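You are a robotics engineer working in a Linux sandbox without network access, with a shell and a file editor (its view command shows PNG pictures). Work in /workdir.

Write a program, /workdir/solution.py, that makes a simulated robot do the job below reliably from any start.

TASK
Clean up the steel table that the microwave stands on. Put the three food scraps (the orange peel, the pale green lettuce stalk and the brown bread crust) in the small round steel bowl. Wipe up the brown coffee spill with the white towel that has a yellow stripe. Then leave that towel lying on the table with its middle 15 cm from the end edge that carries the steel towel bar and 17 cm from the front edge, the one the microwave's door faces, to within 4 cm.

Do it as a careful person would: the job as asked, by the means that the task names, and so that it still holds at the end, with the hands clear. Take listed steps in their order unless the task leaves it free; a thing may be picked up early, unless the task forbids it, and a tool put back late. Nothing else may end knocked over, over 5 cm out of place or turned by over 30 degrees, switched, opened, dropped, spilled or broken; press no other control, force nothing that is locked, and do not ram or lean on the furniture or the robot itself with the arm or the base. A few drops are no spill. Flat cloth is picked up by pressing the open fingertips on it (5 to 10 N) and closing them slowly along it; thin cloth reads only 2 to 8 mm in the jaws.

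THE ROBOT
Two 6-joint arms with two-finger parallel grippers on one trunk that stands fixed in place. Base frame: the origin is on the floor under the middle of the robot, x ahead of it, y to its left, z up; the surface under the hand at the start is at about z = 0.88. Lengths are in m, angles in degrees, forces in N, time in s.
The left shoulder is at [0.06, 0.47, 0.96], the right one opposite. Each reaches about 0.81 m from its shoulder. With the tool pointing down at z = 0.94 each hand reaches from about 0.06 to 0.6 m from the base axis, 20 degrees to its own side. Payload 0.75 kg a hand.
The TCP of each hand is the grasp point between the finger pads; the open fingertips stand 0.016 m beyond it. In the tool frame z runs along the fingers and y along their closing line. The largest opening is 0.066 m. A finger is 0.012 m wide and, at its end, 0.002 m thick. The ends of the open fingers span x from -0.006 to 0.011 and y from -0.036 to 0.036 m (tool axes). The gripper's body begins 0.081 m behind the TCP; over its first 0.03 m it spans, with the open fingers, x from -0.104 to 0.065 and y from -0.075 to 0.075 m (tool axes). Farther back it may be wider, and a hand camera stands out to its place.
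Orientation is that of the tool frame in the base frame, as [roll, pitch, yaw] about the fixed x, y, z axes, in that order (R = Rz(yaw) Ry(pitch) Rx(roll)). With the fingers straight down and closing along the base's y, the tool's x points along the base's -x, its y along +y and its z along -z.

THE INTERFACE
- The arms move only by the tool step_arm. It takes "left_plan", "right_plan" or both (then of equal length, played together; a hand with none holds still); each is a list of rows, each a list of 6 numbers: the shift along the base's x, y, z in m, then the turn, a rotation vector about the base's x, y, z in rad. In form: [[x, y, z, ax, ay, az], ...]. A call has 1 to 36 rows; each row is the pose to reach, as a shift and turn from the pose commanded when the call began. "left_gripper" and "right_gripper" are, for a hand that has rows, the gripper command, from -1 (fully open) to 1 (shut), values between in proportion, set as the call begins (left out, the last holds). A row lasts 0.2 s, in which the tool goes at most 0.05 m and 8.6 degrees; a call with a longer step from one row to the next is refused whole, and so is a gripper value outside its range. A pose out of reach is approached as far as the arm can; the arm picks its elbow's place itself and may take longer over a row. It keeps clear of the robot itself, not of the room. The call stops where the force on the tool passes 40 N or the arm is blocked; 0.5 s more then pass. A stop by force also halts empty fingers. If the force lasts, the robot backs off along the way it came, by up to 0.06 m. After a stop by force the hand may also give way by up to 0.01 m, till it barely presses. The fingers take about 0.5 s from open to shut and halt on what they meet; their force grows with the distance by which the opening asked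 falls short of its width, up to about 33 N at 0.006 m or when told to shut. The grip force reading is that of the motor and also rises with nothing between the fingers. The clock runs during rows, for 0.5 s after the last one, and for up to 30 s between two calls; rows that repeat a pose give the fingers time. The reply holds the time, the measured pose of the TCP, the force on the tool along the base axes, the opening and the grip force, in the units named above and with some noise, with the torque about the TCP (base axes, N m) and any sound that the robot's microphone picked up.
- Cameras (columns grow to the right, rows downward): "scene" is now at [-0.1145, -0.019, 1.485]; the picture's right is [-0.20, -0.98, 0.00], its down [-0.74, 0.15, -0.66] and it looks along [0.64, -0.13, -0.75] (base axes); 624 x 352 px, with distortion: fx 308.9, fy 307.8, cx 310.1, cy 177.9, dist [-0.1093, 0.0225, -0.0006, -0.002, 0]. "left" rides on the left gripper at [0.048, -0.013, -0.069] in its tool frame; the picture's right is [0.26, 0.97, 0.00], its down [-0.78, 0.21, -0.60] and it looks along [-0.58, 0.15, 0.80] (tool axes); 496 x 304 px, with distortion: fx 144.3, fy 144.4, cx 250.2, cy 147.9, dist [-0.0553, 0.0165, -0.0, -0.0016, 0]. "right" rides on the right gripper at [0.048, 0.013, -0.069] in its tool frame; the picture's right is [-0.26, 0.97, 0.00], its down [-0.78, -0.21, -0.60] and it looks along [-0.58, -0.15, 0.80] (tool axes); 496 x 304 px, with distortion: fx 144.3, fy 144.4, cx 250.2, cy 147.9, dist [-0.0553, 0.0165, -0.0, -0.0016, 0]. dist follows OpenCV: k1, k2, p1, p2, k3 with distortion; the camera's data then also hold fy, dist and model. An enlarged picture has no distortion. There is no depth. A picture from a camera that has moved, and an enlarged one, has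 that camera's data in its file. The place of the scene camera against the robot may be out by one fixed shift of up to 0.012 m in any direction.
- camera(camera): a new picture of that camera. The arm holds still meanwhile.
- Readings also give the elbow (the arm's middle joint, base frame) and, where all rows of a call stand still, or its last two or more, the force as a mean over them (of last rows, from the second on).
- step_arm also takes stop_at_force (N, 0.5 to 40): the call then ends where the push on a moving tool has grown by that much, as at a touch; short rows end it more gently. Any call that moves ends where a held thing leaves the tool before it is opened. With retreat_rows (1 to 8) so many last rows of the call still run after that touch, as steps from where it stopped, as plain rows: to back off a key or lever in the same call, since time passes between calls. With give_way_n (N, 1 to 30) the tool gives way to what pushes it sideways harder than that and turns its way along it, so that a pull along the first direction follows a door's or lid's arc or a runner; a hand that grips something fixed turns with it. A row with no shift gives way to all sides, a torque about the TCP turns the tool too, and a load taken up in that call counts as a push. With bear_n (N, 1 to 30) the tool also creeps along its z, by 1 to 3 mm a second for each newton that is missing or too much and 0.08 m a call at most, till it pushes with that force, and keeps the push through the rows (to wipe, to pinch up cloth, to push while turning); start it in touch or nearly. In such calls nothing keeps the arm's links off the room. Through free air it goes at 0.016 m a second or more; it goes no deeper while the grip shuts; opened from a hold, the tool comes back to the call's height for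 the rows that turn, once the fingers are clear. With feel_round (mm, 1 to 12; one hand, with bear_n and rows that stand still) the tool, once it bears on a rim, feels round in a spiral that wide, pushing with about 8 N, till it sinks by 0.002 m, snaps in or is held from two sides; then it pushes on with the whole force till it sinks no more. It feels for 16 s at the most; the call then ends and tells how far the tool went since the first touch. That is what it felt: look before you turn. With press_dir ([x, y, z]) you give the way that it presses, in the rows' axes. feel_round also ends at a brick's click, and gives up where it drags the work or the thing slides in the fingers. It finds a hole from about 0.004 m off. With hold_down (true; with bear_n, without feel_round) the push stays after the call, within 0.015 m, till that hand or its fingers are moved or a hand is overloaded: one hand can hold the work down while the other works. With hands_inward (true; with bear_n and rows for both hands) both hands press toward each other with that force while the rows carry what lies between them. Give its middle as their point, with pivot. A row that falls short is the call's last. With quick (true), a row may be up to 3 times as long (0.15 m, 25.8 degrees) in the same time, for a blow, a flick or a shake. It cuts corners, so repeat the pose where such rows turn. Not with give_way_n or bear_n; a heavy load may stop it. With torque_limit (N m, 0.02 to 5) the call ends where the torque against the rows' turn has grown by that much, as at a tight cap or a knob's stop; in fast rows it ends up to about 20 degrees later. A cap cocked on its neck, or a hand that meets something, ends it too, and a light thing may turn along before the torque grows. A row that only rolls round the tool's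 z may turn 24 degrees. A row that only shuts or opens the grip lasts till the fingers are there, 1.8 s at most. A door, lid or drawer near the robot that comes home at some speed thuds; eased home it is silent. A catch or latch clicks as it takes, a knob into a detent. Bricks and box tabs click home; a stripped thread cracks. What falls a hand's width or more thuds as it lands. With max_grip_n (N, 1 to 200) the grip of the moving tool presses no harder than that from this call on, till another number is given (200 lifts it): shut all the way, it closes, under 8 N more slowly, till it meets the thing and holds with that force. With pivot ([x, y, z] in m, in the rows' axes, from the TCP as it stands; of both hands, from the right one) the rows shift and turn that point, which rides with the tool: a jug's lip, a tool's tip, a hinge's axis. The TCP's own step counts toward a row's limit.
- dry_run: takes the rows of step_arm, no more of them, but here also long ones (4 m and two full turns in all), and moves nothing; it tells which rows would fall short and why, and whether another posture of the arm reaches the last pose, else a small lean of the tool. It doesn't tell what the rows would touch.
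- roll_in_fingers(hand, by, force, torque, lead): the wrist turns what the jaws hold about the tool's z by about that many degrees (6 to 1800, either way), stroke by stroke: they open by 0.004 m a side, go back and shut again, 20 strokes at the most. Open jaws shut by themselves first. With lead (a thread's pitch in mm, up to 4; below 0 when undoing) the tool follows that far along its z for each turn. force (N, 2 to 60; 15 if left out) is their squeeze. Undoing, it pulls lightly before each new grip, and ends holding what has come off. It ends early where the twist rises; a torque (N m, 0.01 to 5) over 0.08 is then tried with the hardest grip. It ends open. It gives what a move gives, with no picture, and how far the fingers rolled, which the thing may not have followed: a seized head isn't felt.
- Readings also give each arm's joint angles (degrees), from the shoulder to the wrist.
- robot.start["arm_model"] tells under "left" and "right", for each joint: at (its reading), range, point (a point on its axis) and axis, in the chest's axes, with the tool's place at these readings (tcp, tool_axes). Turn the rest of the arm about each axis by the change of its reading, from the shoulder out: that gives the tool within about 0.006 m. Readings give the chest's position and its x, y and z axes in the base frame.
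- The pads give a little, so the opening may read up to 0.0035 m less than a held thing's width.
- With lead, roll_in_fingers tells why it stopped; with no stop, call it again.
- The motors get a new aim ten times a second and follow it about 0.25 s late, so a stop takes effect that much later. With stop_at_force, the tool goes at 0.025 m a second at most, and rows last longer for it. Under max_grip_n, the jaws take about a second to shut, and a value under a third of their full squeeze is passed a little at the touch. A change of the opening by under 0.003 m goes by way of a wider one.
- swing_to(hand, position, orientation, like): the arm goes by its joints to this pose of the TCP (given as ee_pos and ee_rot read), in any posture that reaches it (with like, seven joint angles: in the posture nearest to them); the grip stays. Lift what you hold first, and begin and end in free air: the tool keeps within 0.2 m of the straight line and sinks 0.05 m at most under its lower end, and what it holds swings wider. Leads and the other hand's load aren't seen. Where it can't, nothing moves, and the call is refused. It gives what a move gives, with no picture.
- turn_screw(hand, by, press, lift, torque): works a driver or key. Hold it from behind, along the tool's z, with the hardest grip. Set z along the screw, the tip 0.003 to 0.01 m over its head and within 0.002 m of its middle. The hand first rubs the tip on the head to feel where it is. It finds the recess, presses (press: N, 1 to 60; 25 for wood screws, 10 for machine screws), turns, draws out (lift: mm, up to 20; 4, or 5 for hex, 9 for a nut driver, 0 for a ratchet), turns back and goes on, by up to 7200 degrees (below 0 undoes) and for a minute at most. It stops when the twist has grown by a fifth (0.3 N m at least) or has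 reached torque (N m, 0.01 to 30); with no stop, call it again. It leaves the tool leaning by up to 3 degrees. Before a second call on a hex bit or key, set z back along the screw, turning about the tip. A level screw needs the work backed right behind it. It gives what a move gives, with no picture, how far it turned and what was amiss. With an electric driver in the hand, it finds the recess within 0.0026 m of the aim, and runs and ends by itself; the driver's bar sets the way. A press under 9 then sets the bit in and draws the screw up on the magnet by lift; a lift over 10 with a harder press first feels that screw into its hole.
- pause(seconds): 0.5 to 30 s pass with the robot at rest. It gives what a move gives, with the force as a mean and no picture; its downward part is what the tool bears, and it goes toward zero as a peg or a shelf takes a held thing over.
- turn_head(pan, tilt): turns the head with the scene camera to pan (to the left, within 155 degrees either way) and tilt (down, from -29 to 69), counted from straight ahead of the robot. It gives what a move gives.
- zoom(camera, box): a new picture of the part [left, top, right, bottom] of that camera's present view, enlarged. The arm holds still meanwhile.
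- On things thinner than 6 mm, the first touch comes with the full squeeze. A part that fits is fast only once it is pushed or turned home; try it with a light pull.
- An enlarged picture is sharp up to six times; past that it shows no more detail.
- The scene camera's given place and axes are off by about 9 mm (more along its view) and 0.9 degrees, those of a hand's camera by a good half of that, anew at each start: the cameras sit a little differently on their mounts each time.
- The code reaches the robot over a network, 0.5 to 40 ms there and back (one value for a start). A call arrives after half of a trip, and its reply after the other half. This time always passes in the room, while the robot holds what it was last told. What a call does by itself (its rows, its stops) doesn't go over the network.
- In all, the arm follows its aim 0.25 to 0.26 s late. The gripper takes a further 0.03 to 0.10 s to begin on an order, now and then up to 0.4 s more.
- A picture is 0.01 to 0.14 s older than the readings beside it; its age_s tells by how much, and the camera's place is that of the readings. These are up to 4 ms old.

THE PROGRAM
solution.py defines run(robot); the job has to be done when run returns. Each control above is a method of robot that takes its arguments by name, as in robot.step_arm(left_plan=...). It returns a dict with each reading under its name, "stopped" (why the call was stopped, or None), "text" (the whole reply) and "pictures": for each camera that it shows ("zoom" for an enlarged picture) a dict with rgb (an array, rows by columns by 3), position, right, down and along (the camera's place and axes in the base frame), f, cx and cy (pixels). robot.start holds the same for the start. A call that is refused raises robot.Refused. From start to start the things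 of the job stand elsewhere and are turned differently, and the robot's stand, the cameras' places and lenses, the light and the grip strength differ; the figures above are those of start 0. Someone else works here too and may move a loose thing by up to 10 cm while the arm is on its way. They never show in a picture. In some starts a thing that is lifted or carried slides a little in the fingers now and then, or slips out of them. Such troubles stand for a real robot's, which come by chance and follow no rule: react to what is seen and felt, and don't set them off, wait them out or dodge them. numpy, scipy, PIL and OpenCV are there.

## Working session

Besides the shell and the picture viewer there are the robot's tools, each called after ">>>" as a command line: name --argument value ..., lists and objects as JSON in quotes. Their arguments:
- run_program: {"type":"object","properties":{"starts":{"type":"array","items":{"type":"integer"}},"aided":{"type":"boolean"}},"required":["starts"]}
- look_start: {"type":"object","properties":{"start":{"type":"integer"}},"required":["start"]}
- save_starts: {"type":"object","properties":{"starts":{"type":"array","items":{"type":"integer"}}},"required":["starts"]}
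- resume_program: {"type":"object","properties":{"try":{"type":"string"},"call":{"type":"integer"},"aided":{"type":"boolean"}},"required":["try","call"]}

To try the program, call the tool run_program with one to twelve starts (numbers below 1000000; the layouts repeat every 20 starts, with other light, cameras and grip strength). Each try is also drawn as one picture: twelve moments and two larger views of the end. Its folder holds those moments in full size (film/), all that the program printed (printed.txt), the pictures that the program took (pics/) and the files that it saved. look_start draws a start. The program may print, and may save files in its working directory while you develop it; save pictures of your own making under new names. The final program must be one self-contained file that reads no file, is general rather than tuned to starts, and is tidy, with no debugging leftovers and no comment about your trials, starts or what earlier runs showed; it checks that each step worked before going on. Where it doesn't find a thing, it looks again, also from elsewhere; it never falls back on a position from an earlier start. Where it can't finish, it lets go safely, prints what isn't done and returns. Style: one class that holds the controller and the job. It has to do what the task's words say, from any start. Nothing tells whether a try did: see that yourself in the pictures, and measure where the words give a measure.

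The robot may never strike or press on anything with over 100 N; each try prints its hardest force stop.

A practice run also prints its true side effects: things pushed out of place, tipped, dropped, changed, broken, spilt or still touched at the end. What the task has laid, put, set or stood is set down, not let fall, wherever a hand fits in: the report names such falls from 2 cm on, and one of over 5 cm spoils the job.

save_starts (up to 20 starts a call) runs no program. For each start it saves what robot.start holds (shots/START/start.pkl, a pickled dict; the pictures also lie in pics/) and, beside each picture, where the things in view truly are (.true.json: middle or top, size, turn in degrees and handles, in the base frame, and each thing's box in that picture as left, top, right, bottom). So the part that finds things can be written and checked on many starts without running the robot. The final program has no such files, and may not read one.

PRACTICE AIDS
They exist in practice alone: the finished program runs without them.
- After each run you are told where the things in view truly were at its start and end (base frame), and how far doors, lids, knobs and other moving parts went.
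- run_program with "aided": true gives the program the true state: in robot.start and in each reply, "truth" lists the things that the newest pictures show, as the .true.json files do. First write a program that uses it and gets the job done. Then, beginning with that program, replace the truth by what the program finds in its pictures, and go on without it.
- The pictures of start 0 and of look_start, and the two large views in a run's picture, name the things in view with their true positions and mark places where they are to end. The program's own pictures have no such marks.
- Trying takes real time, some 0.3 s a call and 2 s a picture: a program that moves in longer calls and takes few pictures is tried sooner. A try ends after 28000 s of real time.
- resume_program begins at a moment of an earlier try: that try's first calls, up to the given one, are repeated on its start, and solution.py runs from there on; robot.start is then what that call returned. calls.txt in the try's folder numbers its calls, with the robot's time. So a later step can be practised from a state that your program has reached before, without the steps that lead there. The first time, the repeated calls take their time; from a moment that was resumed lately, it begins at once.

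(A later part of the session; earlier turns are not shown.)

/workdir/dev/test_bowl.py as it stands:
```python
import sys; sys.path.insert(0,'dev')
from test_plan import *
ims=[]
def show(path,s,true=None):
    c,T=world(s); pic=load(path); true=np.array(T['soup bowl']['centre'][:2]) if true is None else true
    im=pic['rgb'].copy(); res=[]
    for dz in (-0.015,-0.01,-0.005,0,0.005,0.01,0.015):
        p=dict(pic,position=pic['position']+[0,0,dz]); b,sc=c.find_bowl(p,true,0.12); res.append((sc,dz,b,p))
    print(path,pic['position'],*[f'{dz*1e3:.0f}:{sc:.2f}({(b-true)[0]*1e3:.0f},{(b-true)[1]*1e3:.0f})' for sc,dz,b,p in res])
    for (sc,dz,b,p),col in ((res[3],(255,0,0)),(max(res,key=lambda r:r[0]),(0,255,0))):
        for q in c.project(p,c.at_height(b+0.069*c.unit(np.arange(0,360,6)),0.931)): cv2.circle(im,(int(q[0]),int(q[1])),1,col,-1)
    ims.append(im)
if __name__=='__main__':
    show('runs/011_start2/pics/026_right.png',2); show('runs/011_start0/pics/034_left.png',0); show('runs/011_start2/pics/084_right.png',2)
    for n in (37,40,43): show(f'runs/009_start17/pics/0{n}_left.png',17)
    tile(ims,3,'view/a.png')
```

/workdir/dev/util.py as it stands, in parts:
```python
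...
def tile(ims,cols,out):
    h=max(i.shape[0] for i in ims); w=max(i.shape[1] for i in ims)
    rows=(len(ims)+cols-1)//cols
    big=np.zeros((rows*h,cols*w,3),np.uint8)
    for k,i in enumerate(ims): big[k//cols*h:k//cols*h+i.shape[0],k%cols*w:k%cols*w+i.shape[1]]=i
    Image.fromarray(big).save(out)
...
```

```bash
cd /workdir; cat > dev/log.sh <<'E'
#!/bin/bash
# usage: log.sh run from to  (call numbers)
awk -v a=$2 -v b=$3 '/^  #/{n=substr($1,2)+0} n>=a&&n<=b' /workdir/runs/$1/log.txt | grep -v -E '^      truth|find_towel|#[0-9]+ (zoom|camera)' | sed -E "s/, 'size': \[[0-9., ]*\], 'whole': True, 'green': (True|False)//g; s/ -> None//; s/'xy': //g; s/'turn': //g" | cut -c1-${4:-210}
E
chmod +x dev/log.sh; dev/log.sh 013_start2 11 52
```

```text
  #11 t16.8 r n2 d[0. 0. 0.] {'right_gripper': -1.0} [0.1446, -0.7058, 1.1639] [179.7, -0.1, 110.0] F [-0.4, 3.3, -4.1] w 0.066 0.0  
  #12 t24.3 r n31 d[ 172.  489. -187.]  [0.3152, -0.2177, 0.9776] [180.0, 0.5, -145.8] F [-3.4, -2.9, 2.2] w 0.066 0.1  
travel ['right', [0.3167, -0.2171, 0.981, 33.8059, 0.0], {[0.3167, -0.2171], 33.8059}] 
check_scrap ['right', {[0.3214, -0.2292], 33.2743}] [0.0048, -0.0122]
  #14 t26.7 r n6 d[  6. -12. -52.]  [0.3218, -0.2284, 0.9264] [179.9, 0.0, -146.9] F [0.0, 1.6, 5.2] w 0.066 0.1  
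check_scrap ['right', {[0.3215, -0.2293], 32.6172}] [0.0048, -0.0122]
  #16 t27.8 r n3 d[  0.   0. -12.]  [0.3214, -0.2285, 0.9146] [-180.0, -0.2, -146.9] F [2.2, 1.0, 6.3] w 0.066 0.0  
  #17 t29.9 r n8 d[0. 0. 0.] {'bear_n': 2, 'press_dir': [0, 0, -1]} [0.3217, -0.2285, 0.9094] [180.0, -0.2, -147.0] F [0.5, 1.7, 4.8] w 0.066 0.0  
  #18 t31.9 r n7 d[0. 0. 0.] {'bear_n': 2, 'press_dir': [0, 0, -1]} [0.3215, -0.2287, 0.9048] [180.0, -0.2, -147.0] F [0.4, 2.1, 7.5] w 0.066 0.2  
  #19 t33.4 r n5 d[0. 0. 0.] {'bear_n': 2, 'press_dir': [0, 0, -1]} [0.3219, -0.2284, 0.9017] [180.0, -0.1, -147.0] F [1.0, 2.6, 6.6] w 0.066 0.1  
pick_up TROUBLE the table was not felt under the fingers
  #20 t34.5 r n3 d[ 0.  0. 34.]  [0.3192, -0.2313, 0.9204] [-179.7, -2.2, -147.0] F [0.2, 0.9, -8.4] w 0.066 0.0  
free_hand ['right'] 
  #21 t41.1 r n30 d[-174. -474.  240.]  [0.1512, -0.7045, 1.1711] [179.8, 1.2, 110.0] F [3.6, -5.7, 7.0] w 0.066 0.0  
survey [] [{[0.2882, 0.0338]}, {[0.3521, -0.392], 178.6801, 'size': [0.18, 0.152], 'flat': True}, [{[0.455, -0.2245], 3.0954}, {[0.4498, -0.1164], 46.308}, {[0.3214, -0.2293], 33.3498}]]
choose_scrap [] -> [{[0.4498, -0.1164], 46.308}, 'right', True] 
  #25 t45.5 r n2 d[0. 0. 0.] {'right_gripper': -1.0} [0.1501, -0.7048, 1.1709] [179.7, 1.2, 109.8] F [1.9, -3.8, 4.6] w 0.066 0.1  
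  #26 t53.1 r n33 d[ 285.  573. -205.]  [0.4287, -0.1313, 0.9635] [179.9, 23.6, -133.4] F [-10.9, -8.7, -0.9] w 0.066 0.0  
  #27 t54.0 r n2 d[ 7. -0.  1.]  [0.4369, -0.1297, 0.9642] [-180.0, 24.2, -133.3] F [-12.3, -9.5, -3.4] w 0.066 0.0  
travel ['right', [0.4355, -0.1314, 0.9641, 46.308, 24.0], {[0.4498, -0.1164], 46.308}] 
check_scrap ['right', {[0.4561, -0.1102], 43.7833}] [0.0111, -0.006]
  #29 t56.1 r n5 d[ 16.  16. -34.]  [0.4543, -0.1161, 0.9296] [179.9, 23.9, -136.3] F [-10.2, -10.2, -0.2] w 0.066 0.1  
check_scrap ['right', {[0.4562, -0.1107], 43.9432}] [0.0111, -0.0066]
  #31 t57.1 r n2 d[-1.  2. -0.]  [0.4537, -0.1138, 0.9298] [179.9, 24.0, -136.3] F [-10.8, -10.7, -0.1] w 0.066 0.0  
  #32 t58.2 r n3 d[  0.   0. -18.]  [0.4557, -0.1117, 0.9162] [-180.0, 24.4, -136.3] F [2.3, 0.2, 6.0] w 0.066 0.1  
  #33 t60.3 r n8 d[0. 0. 0.] {'bear_n': 2, 'press_dir': [0, 0, -1]} [0.4555, -0.1119, 0.9098] [-180.0, 24.4, -136.3] F [0.2, -0.2, 5.1] w 0.066 0.1  
  #34 t62.0 r n6 d[0. 0. 0.] {'bear_n': 2, 'press_dir': [0, 0, -1]} [0.4557, -0.1113, 0.9039] [-180.0, 24.5, -136.3] F [1.4, 2.0, 5.6] w 0.066 0.1  
  #35 t63.3 r n4 d[0. 0. 0.] {'bear_n': 2, 'press_dir': [0, 0, -1]} [0.4556, -0.1115, 0.9014] [-179.9, 24.5, -136.3] F [2.5, 1.5, 6.0] w 0.066 0.0  
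  #36 t68.0 r n7 d[0. 0. 0.] {'max_grip_n': 5, 'right_gripper': 1.0} [0.4552, -0.1116, 0.8987] [-179.9, 24.6, -136.5] F [4.1, 3.1, 6.4] w 0.0233 5.0  
  #37 t69.1 r n3 d[ 0.  0. 44.]  [0.4525, -0.1138, 0.9203] [-180.0, 22.0, -136.5] F [1.3, -0.6, -7.7] w 0.0233 5.4  
  #38 t70.9 r n5 d[-11. -11.  36.]  [0.4443, -0.1212, 0.9625] [-179.9, 24.4, -136.2] F [14.4, 11.9, 0.0] w 0.0233 4.8  
pick_up ['right', {[0.4562, -0.1107], 43.9432}] 
  #39 t74.0 r n11 d[-159.  124.   12.]  [0.2873, -0.0007, 0.99] [179.2, 21.7, -85.6] F [-8.5, -14.6, -4.0] w 0.0233 5.3  
travel ['right', [0.2858, 0.003, 0.987, 95.2817, 20.0]] 
check_bowl ['right', 0.12] -> 0.0165 {[0.2906, 0.0554]}
  #41 t76.2 r n6 d[ -9.  58. -14.]  [0.2772, 0.0579, 0.9752] [-179.8, 19.9, -82.8] F [-9.3, -18.8, -5.6] w 0.0233 4.8  
  #42 t77.5 r n4 d[  0.   0. -20.]  [0.2778, 0.0588, 0.9598] [-179.5, 20.1, -82.9] F [1.6, 2.5, 5.8] w 0.0233 4.9  
  #43 t80.8 r n12 d[  0.   0. -51.] {'stop_at_force': 7} [0.2768, 0.0589, 0.915] [-179.6, 20.2, -82.8] F [-4.3, -10.8, -2.9] w 0.0233 5.2 STOP stopped in row 12 (right hand): the force on the tool changed by as
  #44 t82.9 r n3 d[0. 0. 0.] {'right_gripper': -0.07} [0.2772, 0.0587, 0.9152] [-179.5, 20.1, -82.7] F [-0.6, -1.1, -0.3] w 0.0354 0.0  
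  #45 t84.7 r n6 d[ 0.  0. 90.]  [0.2773, 0.0602, 0.9896] [179.2, 18.5, -83.1] F [-0.8, -2.4, -6.9] w 0.0354 0.0  
put_in_bowl ['right'] 
  #46 t92.4 r n36 d[ -56. -719.  152.]  [0.2231, -0.6597, 1.166] [-178.5, 1.1, 131.0] F [3.8, -3.7, 3.0] w 0.0354 0.0  
  #47 t93.8 r n4 d[-75. -46.  -1.]  [0.146, -0.7043, 1.1663] [-178.6, 1.3, 110.3] F [-0.6, 1.1, -1.8] w 0.0354 0.1  
survey [] [{[0.2946, 0.0394]}, {[0.3584, -0.3863], 178.6901, 'size': [0.18, 0.152], 'flat': True}, [{[0.4614, -0.219], 3.0954}, {[0.3278, -0.2236], 33.3498}]]
choose_scrap [] -> [{[0.4614, -0.219], 3.0954}, 'right', True] 
  #51 t97.2 r n2 d[0. 0. 0.] {'right_gripper': -1.0} [0.1451, -0.705, 1.1667] [-178.6, 1.4, 110.1] F [-2.7, 2.0, -6.2] w 0.066 0.0  
  #52 t104.8 r n33 d[ 306.  485. -199.]  [0.4479, -0.2217, 0.9648] [-179.4, 11.7, -176.4] F [-11.1, -9.5, -1.8] w 0.066 0.1  
travel ['right', [0.4508, -0.2196, 0.9629, 3.0954, 12.0], {[0.4614, -0.219], 3.0954}] 
```

```bash
cd /workdir; dev/log.sh 013_start0 11 75
```

```text
  #11 t19.3 l n2 d[0. 0. 0.] {'left_gripper': -1.0} [0.144, 0.7059, 1.1697] [-179.0, 0.1, -110.3] F [-0.2, -4.2, -2.2] w 0.0659 0.2  
  #12 t27.3 l n36 d[ 258. -656. -147.]  [0.3989, 0.054, 1.017] [-179.7, 15.5, 123.5] F [-14.3, 16.5, -5.4] w 0.0659 0.1  
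  #13 t28.2 l n2 d[ 37. -45. -29.]  [0.4373, 0.0087, 0.9864] [-179.8, 19.0, 122.2] F [-19.2, 20.9, -7.2] w 0.0659 0.0  
travel ['left', [0.439, 0.0048, 0.9838, -58.3008, 20.0], {[0.4517, -0.0159], 31.6992}] 
check_scrap ['left', {[0.4712, -0.0295], 25.9072}] [0.0195, -0.0136]
  #15 t29.7 l n3 d[ 25. -20. -21.]  [0.4622, -0.0118, 0.9649] [-179.6, 24.2, 116.2] F [-21.3, 23.3, -6.0] w 0.0659 0.0  
travel ['left', [0.4622, -0.0109, 0.9641, -64.0928, 24.0], {[0.4712, -0.0295], 25.9072}] 
check_scrap ['left', {[0.4704, -0.0282], 26.3475}] [0.0187, -0.0123]
  #17 t31.5 l n5 d[  6. -12. -35.]  [0.4688, -0.0225, 0.9289] [-179.7, 23.8, 116.0] F [-21.2, 24.8, -3.3] w 0.0659 0.1  
check_scrap ['left', {[0.4684, -0.0275], 26.4586}] [0.0167, -0.0116]
  #19 t32.5 l n2 d[-2. -1.  2.]  [0.4674, -0.0251, 0.9301] [-179.8, 24.0, 115.9] F [-13.1, 15.3, -1.6] w 0.0659 0.1  
  #20 t33.6 l n3 d[  0.   0. -19.]  [0.4691, -0.026, 0.9159] [179.9, 24.6, 116.1] F [5.9, -7.4, 6.8] w 0.0659 0.2  
  #21 t35.7 l n8 d[0. 0. 0.] {'bear_n': 2, 'press_dir': [0, 0, -1]} [0.4695, -0.0262, 0.8986] [179.8, 24.8, 116.0] F [10.7, -12.2, 12.4] w 0.0655 0.1  
  #22 t37.0 l n4 d[0. 0. 0.] {'bear_n': 2, 'press_dir': [0, 0, -1]} [0.4693, -0.0261, 0.8987] [179.8, 24.8, 116.0] F [-7.8, 9.4, 2.9] w 0.0659 0.0  
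  #23 t40.1 l n7 d[0. 0. 0.] {'max_grip_n': 5, 'left_gripper': 1.0} [0.4717, -0.0253, 0.8984] [179.5, 25.0, 115.9] F [-3.0, 5.9, 4.1] w 0.0495 4.8  
  #24 t41.2 l n3 d[ 0.  0. 51.]  [0.4672, -0.025, 0.9368] [-179.7, 23.6, 116.2] F [-17.1, 20.5, -7.0] w 0.0495 4.8  
  #25 t42.6 l n4 d[-8. 16. 21.]  [0.4608, -0.012, 0.9418] [-179.9, 22.6, 116.2] F [23.3, -27.1, 3.6] w 0.0495 5.5  
pick_up ['left', {[0.4684, -0.0275], 26.4586}] 
  #26 t45.9 l n13 d[190. 191.  38.]  [0.6477, 0.1794, 0.9896] [178.9, 44.3, 153.0] F [-10.3, 4.8, -4.4] w 0.0495 5.1  
travel ['left', [0.6503, 0.179, 0.987, -26.2352, 44.0]] 
check_bowl ['left', 0.12] -> 0.019 {[0.7037, 0.1678]}
  #28 t47.6 l n5 d[ 49.  -8. -21.]  [0.6963, 0.171, 0.9798] [-179.7, 45.5, 155.1] F [-29.8, 13.1, -5.4] w 0.0495 4.7  
  #29 t49.0 l n4 d[  0.   0. -20.]  [0.6977, 0.1704, 0.9643] [-179.7, 46.0, 155.2] F [8.8, -4.5, 6.2] w 0.0495 5.1  
  #30 t52.1 l n13 d[  0.   0. -55.] {'stop_at_force': 7} [0.6987, 0.1706, 0.9148] [-179.5, 46.5, 155.5] F [6.7, -3.6, 8.0] w 0.0491 5.1  
  #31 t53.2 l n3 d[ 0.  0. -6.] {'stop_at_force': 9} [0.6993, 0.1698, 0.9144] [-179.4, 47.1, 155.6] F [8.6, -4.7, 10.6] w 0.0491 5.0  
  #32 t54.3 l n3 d[ 0.  0. -5.] {'stop_at_force': 11} [0.7002, 0.1694, 0.914] [-179.4, 47.7, 155.5] F [10.9, -5.4, 12.2] w 0.0491 4.9  
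  #33 t55.6 l n3 d[0. 0. 0.] {'left_gripper': -0.85} [0.7005, 0.1695, 0.9127] [-179.6, 47.9, 155.4] F [14.6, -7.7, 12.5] w 0.0597 0.1  
  #34 t57.5 l n6 d[  0.   0. 102.]  [0.6981, 0.1706, 0.9814] [-179.8, 44.3, 155.3] F [-21.8, 10.7, -8.6] w 0.0612 0.1  
put_in_bowl ['left'] 
  #35 t65.1 l n35 d[-552.  534.  150.]  [0.1474, 0.7077, 1.1532] [180.0, 1.3, -110.1] F [4.2, 8.7, 8.1] w 0.0612 0.0  
survey [] [{[0.7197, 0.1618]}, {[0.4283, -0.2067], 135.5582, 'size': [0.18, 0.152], 'flat': True}, [{[0.64, -0.1752], 178.0816}, {[0.6038, -0.0855], 136.9321}]]
choose_scrap [] -> [{[0.6038, -0.0855], 136.9321}, 'right', False] 
  #39 t67.3 r n2 d[0. 0. 0.] {'right_gripper': -1.0} [0.146, -0.7061, 1.1644] [179.7, 0.1, 110.2] F [1.1, -2.3, 0.0] w 0.0659 0.1  
  #40 t75.1 r n36 d[ 417.  585. -176.]  [0.5552, -0.1224, 0.9803] [179.5, 28.9, -134.3] F [-20.1, -12.2, -3.8] w 0.0659 0.0  
  #41 t75.8 r n1 d[ 23.  16. -14.]  [0.5786, -0.1066, 0.9665] [179.4, 31.4, -133.2] F [-23.0, -12.3, -5.2] w 0.0659 0.0  
  #42 t76.9 r n2 d[ 7.  1. -2.]  [0.5878, -0.1036, 0.9651] [179.5, 31.8, -133.2] F [-24.9, -14.7, -5.2] w 0.0659 0.0  
travel ['right', [0.5854, -0.1052, 0.9644, 46.9321, 32.0], {[0.6038, -0.0855], 136.9321}] 
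check_scrap ['right', {[0.6001, -0.0878], 131.5955}] [0.013, -0.0139]
  #44 t78.6 r n5 d[  8.  12. -35.]  [0.5985, -0.0937, 0.9372] [-179.9, 32.6, -138.3] F [6.3, 3.0, 6.3] w 0.0659 0.0  
check_scrap ['right', {[0.6004, -0.0865], 133.3585}] [0.0132, -0.0127]
  #46 t79.5 r n2 d[-2.  3.  1.]  [0.5965, -0.0907, 0.9336] [-180.0, 32.3, -138.3] F [-11.6, -8.9, -0.8] w 0.0659 0.2  
  #47 t80.9 r n4 d[  0.   0. -23.]  [0.5972, -0.0897, 0.9137] [-179.9, 32.4, -138.5] F [6.3, 3.0, 7.6] w 0.0659 0.2  
  #48 t82.8 r n7 d[0. 0. 0.] {'bear_n': 2, 'press_dir': [0, 0, -1]} [0.5974, -0.0892, 0.9022] [-179.8, 32.6, -138.4] F [11.7, 7.1, 11.5] w 0.0659 0.0  
  #49 t84.1 r n4 d[0. 0. 0.] {'bear_n': 2, 'press_dir': [0, 0, -1]} [0.5973, -0.0893, 0.9022] [-179.9, 32.6, -138.4] F [0.3, -1.2, 4.9] w 0.0659 0.0  
  #50 t88.0 r n7 d[0. 0. 0.] {'max_grip_n': 5, 'right_gripper': 1.0} [0.5941, -0.0858, 0.9016] [179.7, 32.4, -138.4] F [-6.7, -3.4, 2.8] w 0.039 6.1  
  #51 t89.1 r n3 d[ 0.  0. 53.]  [0.594, -0.0884, 0.9338] [179.8, 30.4, -138.5] F [-14.0, -9.4, -6.4] w 0.039 6.0  
  #52 t90.5 r n4 d[-14. -16.  23.]  [0.5822, -0.1019, 0.9506] [179.9, 31.6, -138.4] F [25.8, 17.9, 1.2] w 0.039 6.1  
pick_up ['right', {[0.6004, -0.0865], 133.3585}] 
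  #53 t94.4 r n15 d[-84.   3.  -6.]  [0.4988, -0.1034, 0.969] [179.2, 19.1, -60.9] F [-27.3, -18.6, -7.9] w 0.039 6.3  
travel ['right', [0.4983, -0.0991, 0.9634, 120.0, 16.0]] 
  #54 t95.9 r n5 d[ -6.  14. -52.]  [0.4941, -0.0909, 0.9043] [178.5, 15.9, -60.2] F [29.3, 18.7, 6.0] w 0.039 6.6  
  #55 t97.0 r n3 d[-1.  1. 27.]  [0.4892, -0.0891, 0.9261] [178.1, 15.8, -60.0] F [-10.3, -8.0, -8.2] w 0.039 6.6  
  #56 t98.2 r n3 d[  0.   0. -15.]  [0.4899, -0.0876, 0.9129] [178.2, 15.8, -60.1] F [28.6, 22.1, 3.4] w 0.039 5.9  
  #57 t100.1 r n7 d[0. 0. 0.] {'bear_n': 2, 'press_dir': [0, 0, -1]} [0.4899, -0.0879, 0.9026] [178.6, 15.9, -59.9] F [28.3, 20.0, 5.8] w 0.039 6.6  
  #58 t101.4 r n4 d[0. 0. 0.] {'bear_n': 2, 'press_dir': [0, 0, -1]} [0.4901, -0.0876, 0.899] [179.1, 15.9, -59.9] F [26.1, 18.2, 6.8] w 0.039 5.7  
  #59 t102.7 r n4 d[0. 0. 0.] {'bear_n': 2, 'press_dir': [0, 0, -1]} [0.4902, -0.0875, 0.8989] [179.4, 15.9, -59.8] F [23.4, 16.9, 9.5] w 0.039 5.8  
  #60 t104.0 r n3 d[0. 0. 0.] {'right_gripper': -0.79} [0.4897, -0.0879, 0.899] [179.4, 15.8, -59.8] F [22.0, 14.8, 9.3] w 0.0581 0.1  
  #61 t105.1 r n3 d[ 0.  0. 42.]  [0.4908, -0.0879, 0.9463] [-179.8, 15.6, -59.6] F [-27.0, -19.9, -6.3] w 0.0589 0.2  
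  #62 t106.2 r n3 d[  8. -11.   5.]  [0.4967, -0.0975, 0.9509] [179.9, 16.1, -59.9] F [-29.9, -20.1, -8.0] w 0.0589 0.1  
set_down ['right', [0.4928, -0.0896, 0.8984, 120.0, 16.0]] 
  #63 t114.0 r n36 d[-351. -608.  215.]  [0.1494, -0.7077, 1.1682] [-179.1, -1.3, 110.9] F [-0.5, 1.7, -8.2] w 0.0589 0.1  
survey [] [{[0.7163, 0.1607]}, {[0.4249, -0.2078], 135.5545, 'size': [0.18, 0.152], 'flat': True}, [{[0.6366, -0.1763], 178.0736}, {[0.4886, -0.0877], 124.5183}]]
choose_scrap [] -> [{[0.4886, -0.0877], 124.5183}, 'left', True] 
  #67 t116.8 l n2 d[0. 0. 0.] {'left_gripper': -1.0} [0.1458, 0.7067, 1.1533] [-180.0, 1.5, -109.8] F [-1.7, -1.4, -3.4] w 0.0659 0.0  
  #68 t124.7 l n36 d[ 251. -672. -123.]  [0.3932, 0.0359, 1.0272] [180.0, 28.0, 125.6] F [-13.0, 15.1, -6.1] w 0.0659 0.3  
  #69 t126.0 l n4 d[ 73. -95. -55.]  [0.4663, -0.0592, 0.9679] [179.9, 39.4, 124.6] F [-17.3, 20.5, -3.4] w 0.0659 0.0  
travel ['left', [0.47, -0.0607, 0.9643, -55.4817, 40.0], {[0.4886, -0.0877], 124.5183}] 
check_scrap ['left', {[0.4908, -0.0928], 118.6081}] [0.0154, -0.0178]
  #71 t127.9 l n6 d[ 20. -27. -38.]  [0.4872, -0.0871, 0.93] [180.0, 43.9, 123.5] F [-16.4, 19.8, -0.3] w 0.0659 0.0  
check_scrap ['left', {[0.4908, -0.0953], 115.152}] [0.0154, -0.0203]
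  #73 t129.1 l n3 d[  0.   0. -19.]  [0.4902, -0.089, 0.9186] [179.8, 45.0, 123.3] F [3.6, -6.4, 7.1] w 0.0659 0.0  
  #74 t131.4 l n9 d[0. 0. 0.] {'bear_n': 2, 'press_dir': [0, 0, -1]} [0.4901, -0.0884, 0.9016] [179.9, 44.8, 123.4] F [0.3, -1.1, 6.4] w 0.0659 0.1  
  #75 t132.8 l n4 d[0. 0. 0.] {'bear_n': 2, 'press_dir': [0, 0, -1]} [0.4916, -0.0899, 0.8994] [179.6, 45.6, 123.1] F [6.4, -7.0, 10.3] w 0.0659 0.0  
```

```bash
cd /workdir; dev/log.sh 013_start0 76 160 | grep -v -E "check_scrap|gripper': -1" | sed -n '1,22p;52,200p'
```

```text
  #76 t136.5 l n7 d[0. 0. 0.] {'max_grip_n': 5, 'left_gripper': 1.0} [0.4972, -0.0858, 0.8986] [179.2, 45.8, 123.1] F [8.2, -6.7, 9.7] w 0.0398 6.0  
  #77 t137.6 l n3 d[ 0.  0. 56.]  [0.4902, -0.0857, 0.9165] [-179.6, 42.3, 123.9] F [-6.5, 9.2, -8.4] w 0.0398 5.3  
  #78 t139.3 l n5 d[-19.  20.  39.]  [0.4747, -0.0686, 0.9563] [179.8, 43.8, 123.3] F [22.3, -25.7, 1.1] w 0.0398 6.1  
pick_up ['left', {[0.4908, -0.0953], 115.152}] 
  #79 t142.9 l n15 d[181. 252.  15.]  [0.6499, 0.1827, 0.992] [179.7, 49.3, 153.6] F [-17.1, 8.6, -3.4] w 0.0398 5.4  
  #80 t143.9 l n2 d[ 6.  0. -8.]  [0.6559, 0.1836, 0.9897] [179.8, 49.8, 154.0] F [-21.5, 9.2, -3.2] w 0.0398 5.5  
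travel ['left', [0.656, 0.1832, 0.987, -25.696, 48.0]] 
check_bowl ['left', 0.12] -> 0.0267 {[0.7124, 0.1791]}
  #82 t145.3 l n3 d[-4. 22.  1.]  [0.6532, 0.2055, 0.9852] [179.8, 44.1, 155.8] F [-18.0, 7.8, -4.7] w 0.0398 5.4  
travel ['left', [0.6523, 0.2059, 0.987, -24.0248, 44.0]] 
check_bowl ['left', 0.12] -> 0.1143 {[0.8264, 0.1711]}
put_in_bowl TROUBLE the bowl is out of reach
  #84 t149.1 l n15 d[-182. -271.  -24.]  [0.4749, -0.0632, 0.9665] [-179.7, 44.5, 124.2] F [-17.6, 21.7, -4.4] w 0.0398 6.2  
travel ['left', [0.4712, -0.0658, 0.9642, -56.3919, 44.0]] 
  #85 t150.6 l n5 d[ 12. -26. -41.]  [0.4848, -0.0883, 0.9259] [179.7, 43.6, 123.4] F [-19.6, 26.2, -3.2] w 0.0398 5.5  
  #86 t151.7 l n3 d[  0.   0. -13.]  [0.4865, -0.0902, 0.9195] [179.8, 44.2, 123.5] F [4.1, -6.0, 6.5] w 0.0398 5.8  
  #87 t154.0 l n9 d[0. 0. 0.] {'bear_n': 2, 'press_dir': [0, 0, -1]} [0.4864, -0.0903, 0.9045] [179.8, 44.2, 123.6] F [5.4, -5.8, 5.8] w 0.0398 5.9  
  #88 t155.3 l n4 d[0. 0. 0.] {'bear_n': 2, 'press_dir': [0, 0, -1]} [0.4872, -0.0912, 0.8989] [179.5, 44.9, 123.3] F [9.1, -11.3, 10.0] w 0.0398 5.8  
  #89 t156.7 l n4 d[0. 0. 0.] {'bear_n': 2, 'press_dir': [0, 0, -1]} [0.4872, -0.0912, 0.8988] [179.5, 44.9, 123.2] F [3.5, -3.1, 5.8] w 0.0398 4.9  
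  #90 t158.0 l n3 d[0. 0. 0.] {'left_gripper': -0.81} [0.4816, -0.0958, 0.8995] [179.9, 45.2, 123.0] F [10.0, -16.6, 11.4] w 0.0593 0.1  
  #91 t159.1 l n3 d[ 0.  0. 59.]  [0.4833, -0.0889, 0.92] [-179.7, 41.7, 123.5] F [-5.1, 6.0, -8.5] w 0.0597 0.0  
  #92 t160.5 l n4 d[-12.  23.  36.]  [0.4745, -0.0701, 0.9598] [179.9, 43.9, 123.6] F [21.3, -26.8, 1.0] w 0.0597 0.0  
  #118 t208.5 l n10 d[0. 0. 0.] {'bear_n': 2, 'press_dir': [0, 0, -1]} [0.4898, -0.0853, 0.906] [-179.9, 44.8, 125.2] F [4.4, -6.3, 6.3] w 0.0398 5.3  
  #119 t209.8 l n4 d[0. 0. 0.] {'bear_n': 2, 'press_dir': [0, 0, -1]} [0.4906, -0.0857, 0.8991] [-180.0, 45.0, 125.2] F [4.0, -5.6, 7.3] w 0.0398 6.1  
  #120 t211.1 l n4 d[0. 0. 0.] {'bear_n': 2, 'press_dir': [0, 0, -1]} [0.4908, -0.086, 0.899] [179.8, 45.2, 124.9] F [3.0, -2.8, 7.2] w 0.0398 5.7  
  #121 t212.5 l n3 d[0. 0. 0.] {'left_gripper': -0.81} [0.4848, -0.0902, 0.8997] [179.8, 45.1, 124.3] F [-8.0, 7.6, 3.5] w 0.0593 0.1  
  #122 t213.8 l n3 d[ 0.  0. 59.]  [0.486, -0.0845, 0.922] [180.0, 41.6, 124.8] F [-4.8, 6.2, -8.1] w 0.0597 0.1  
  #123 t215.1 l n4 d[-13.  22.  34.]  [0.4754, -0.0662, 0.9599] [179.7, 44.4, 125.2] F [19.9, -25.9, 0.8] w 0.0597 0.0  
set_down ['left', [0.489, -0.0851, 0.8992, -54.617, 44.0]] 
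free_hand ['left'] 
  #124 t222.9 l n36 d[-271.  740.  185.]  [0.2062, 0.6737, 1.1779] [179.7, 2.7, -125.4] F [-0.1, -2.6, 0.3] w 0.0597 0.1  
  #125 t224.0 l n3 d[-59.  31.   0.]  [0.148, 0.7055, 1.1779] [179.7, 2.7, -110.2] F [1.7, 0.3, 3.1] w 0.0597 0.1  
survey [] [{[0.7196, 0.153]}, {[0.4282, -0.2154], 135.5474, 'size': [0.18, 0.152], 'flat': True}, [{[0.6399, -0.1839], 178.0816}, {[0.4967, -0.0862], 131.5016}]]
choose_scrap [] -> [{[0.4967, -0.0862], 131.5016}, 'left', True] 
  #130 t234.6 l n36 d[ 253. -671. -152.]  [0.3968, 0.0396, 1.02] [-179.9, 30.6, 130.4] F [-11.7, 15.1, -4.2] w 0.0659 0.1  
  #131 t235.9 l n4 d[ 74. -95. -55.]  [0.4737, -0.0532, 0.9618] [179.6, 43.0, 131.2] F [-14.5, 19.8, -1.5] w 0.0659 0.1  
  #132 t236.8 l n2 d[-0. -6.  2.]  [0.4745, -0.0612, 0.9648] [179.6, 43.5, 131.2] F [-17.6, 23.9, -3.6] w 0.0659 0.0  
travel ['left', [0.4732, -0.0597, 0.9642, -48.4984, 44.0], {[0.4967, -0.0862], 131.5016}] 
  #134 t238.5 l n5 d[ 16. -17. -35.]  [0.4861, -0.0807, 0.9297] [-179.6, 40.0, 131.3] F [-20.9, 26.6, -2.8] w 0.0659 0.0  
  #135 t239.4 l n2 d[ 5.  2. -0.]  [0.4918, -0.0779, 0.9293] [-179.6, 40.0, 131.4] F [-21.7, 27.7, -3.2] w 0.0659 0.0  
  #137 t240.4 l n2 d[ 1. -4.  0.]  [0.4941, -0.081, 0.9292] [-179.6, 40.0, 131.4] F [-21.9, 28.3, -3.8] w 0.0659 0.1  
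  #138 t241.6 l n3 d[  0.   0. -18.]  [0.4958, -0.083, 0.919] [-179.6, 40.6, 131.4] F [4.9, -4.7, 6.2] w 0.0659 0.1  
  #139 t243.9 l n9 d[0. 0. 0.] {'bear_n': 2, 'press_dir': [0, 0, -1]} [0.4961, -0.0835, 0.9009] [-179.7, 40.7, 131.3] F [10.1, -13.1, 9.9] w 0.0655 0.0  
  #140 t245.2 l n4 d[0. 0. 0.] {'bear_n': 2, 'press_dir': [0, 0, -1]} [0.496, -0.0836, 0.9009] [-179.7, 40.7, 131.2] F [1.0, -0.8, 6.7] w 0.0655 0.1  
  #141 t249.1 l n7 d[0. 0. 0.] {'max_grip_n': 5, 'left_gripper': 1.0} [0.4958, -0.0823, 0.8999] [180.0, 40.4, 131.0] F [-2.8, 5.7, 4.4] w 0.0394 6.8  
  #142 t250.2 l n3 d[ 0.  0. 56.]  [0.4956, -0.0828, 0.9494] [180.0, 39.6, 131.3] F [-22.1, 28.5, -5.9] w 0.0394 6.8  
  #143 t251.6 l n4 d[-19.  20.   7.]  [0.4772, -0.0633, 0.9332] [-180.0, 38.2, 130.6] F [21.2, -27.5, -0.4] w 0.0394 6.9  
pick_up ['left', {[0.4976, -0.0873], 126.7879}] 
  #144 t255.2 l n15 d[181. 245.  49.]  [0.6528, 0.1826, 0.9868] [-179.5, 48.2, 154.2] F [-7.6, 2.7, -6.7] w 0.0394 6.5  
travel ['left', [0.6579, 0.182, 0.987, -25.7121, 48.0]] 
check_bowl ['left', 0.12] -> 0.0072 {[0.7265, 0.1559]}
  #146 t257.1 l n6 d[ 66. -23. -23.]  [0.7195, 0.1569, 0.9823] [-179.9, 49.7, 154.8] F [-33.1, 14.8, -5.8] w 0.0394 6.0  
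  #147 t258.1 l n2 d[-1.  3.  8.]  [0.7216, 0.1583, 0.9863] [-179.9, 49.5, 155.0] F [17.1, -7.9, 4.9] w 0.0394 6.8  
  #148 t259.3 l n2 d[-3.  1. -7.]  [0.7193, 0.1605, 0.9558] [-180.0, 47.5, 154.9] F [-23.6, 12.0, -5.4] w 0.0394 6.7 STOP stopped in row 2 (left hand): the force on the tool passed its limit at 40  stops so far
put_in_bowl TROUBLE the left hand was stopped (stopped in row 2 (left hand): the force on the tool passed its limit at 40 N (the readings are from after the stop); the commanded pose is now the measured one)
  #149 t260.4 l n3 d[ 0.  0. 29.]  [0.72, 0.1601, 0.9912] [179.8, 48.0, 154.8] F [1.1, -1.2, 2.7] w 0.0394 5.9  stops so far: 1, the hardest at 40 N
  #150 t261.2 l n15 d[-244. -223.  -29.]  [0.719, 0.1604, 0.9962] [179.8, 47.5, 154.7] F [-3.5, 2.6, 1.3] w 0.0394 6.3  left hand out of reach, approached as far as the arm can: row 1 (row 1: the arm is stretch
  #151 t261.9 l n3 d[-22. -20.  18.]  [0.7194, 0.16, 0.998] [179.9, 47.7, 154.8] F [1.5, 0.8, 0.6] w 0.0394 6.7  left hand out of reach, approached as far as the arm can: row 1 (row 1: the arm is stretched; sho
  #152 t263.5 l n3 d[-22. -20.  -3.]  [0.6974, 0.1401, 0.9725] [179.6, 45.9, 154.6] F [20.0, -11.3, 5.5] w 0.0394 6.3 STOP stopped in row 3 (left hand): the force on the tool passed its limit at 40  stops so fa
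travel TROUBLE the left hand was stopped (stopped in row 3 (left hand): the force on the tool passed its limit at 40 N (the readings are from after the stop); the commanded pose is now the measured one)
set_down TROUBLE the left hand was stopped (stopped in row 3 (left hand): the force on the tool passed its limit at 40 N (the readings are from after the stop); the commanded pose is now the measured one)
free_hand TROUBLE the left hand was stopped (stopped in row 3 (left hand): the force on the tool passed its limit at 40 N (the readings are from after the stop); the commanded pose is now the measured one)
```

```bash
cd /workdir; grep -B2 check_bowl runs/013_start0/log.txt | grep -E "camera|soup" | cut -c1-120; cat > dev/t2.py <<'E'
import sys; sys.path.insert(0,'dev')
from test_bowl import *
show('runs/013_start0/c027_left.png',0)
for n in (81,83,112,145):
    if os.path.exists(f'runs/013_start0/c{n:03d}_left.png'): show(f'runs/013_start0/c{n:03d}_left.png',0,np.array([0.729,0.163]))
show('runs/013_start2/c040_right.png',2)
tile(ims,3,'view/a.png')
E
python3 dev/t2.py
```

```text
  #27 camera {'camera': 'left'}
      truth [('orange', [0.659, 0.182, 0.978], 67.0), ('soup b', [0.718, 0.151, 0.906], 8.0), ('lettuc', [0.639, -0.181,
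  #81 camera {'camera': 'left'}
      truth [('orange', [0.714, 0.179, 0.9], 78.0), ('soup b', [0.729, 0.163, 0.906], 17.0), ('lettuc', [0.639, -0.181, 
  #83 camera {'camera': 'left'}
      truth [('orange', [0.714, 0.179, 0.9], 78.0), ('soup b', [0.729, 0.163, 0.906], 17.0), ('lettuc', [0.639, -0.181, 
  #112 camera {'camera': 'left'}
      truth [('orange', [0.714, 0.179, 0.9], 78.0), ('soup b', [0.729, 0.163, 0.906], 17.0), ('lettuc', [0.639, -0.181, 
  #114 camera {'camera': 'left'}
      truth [('orange', [0.714, 0.179, 0.9], 78.0), ('soup b', [0.729, 0.163, 0.906], 17.0), ('lettuc', [0.639, -0.181, 
  #145 camera {'camera': 'left'}
      truth [('orange', [0.714, 0.179, 0.9], 78.0), ('soup b', [0.729, 0.163, 0.906], 17.0), ('lettuc', [0.639, -0.181, 
runs/013_start0/c027_left.png [0.567 0.205 1.005] -15:0.40(68,-10) -10:0.34(82,-10) -5:0.36(-26,36) 0:0.34(-4,-6) 5:0.32(-34,36) 10:0.40(-26,28) 15:0.46(-16,20)
runs/013_start0/c081_left.png [0.574 0.209 0.997] -15:0.31(-24,-4) -10:0.28(10,80) -5:0.34(-4,0) 0:0.34(-4,-6) 5:0.31(38,104) 10:0.37(-30,28) 15:0.43(-22,22)
runs/013_start0/c083_left.png [0.572 0.228 1.001] -15:0.46(114,2) -10:0.29(-10,8) -5:0.31(-6,2) 0:0.33(38,14) 5:0.38(50,16) 10:0.47(58,16) 15:0.46(66,14)
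runs/013_start0/c112_left.png [0.573 0.21  1.   ] -15:0.32(-22,-4) -10:0.29(-14,-2) -5:0.35(-6,0) 0:0.35(-4,-6) 5:0.31(2,-14) 10:0.37(-30,28) 15:0.42(-22,22)
runs/013_start0/c145_left.png [0.571 0.208 0.997] -15:0.30(92,-18) -10:0.32(-16,-2) -5:0.38(-6,-2) 0:0.41(-4,-8) 5:0.37(2,-14) 10:0.35(64,-14) 15:0.31(74,-16)
runs/013_start2/c040_right.png [ 0.282 -0.07   1.037] -15:0.20(16,-68) -10:0.20(24,-52) -5:0.24(30,-34) 0:0.28(32,-28) 5:0.41(0,8) 10:0.45(2,10) 15:0.43(4,12)
```

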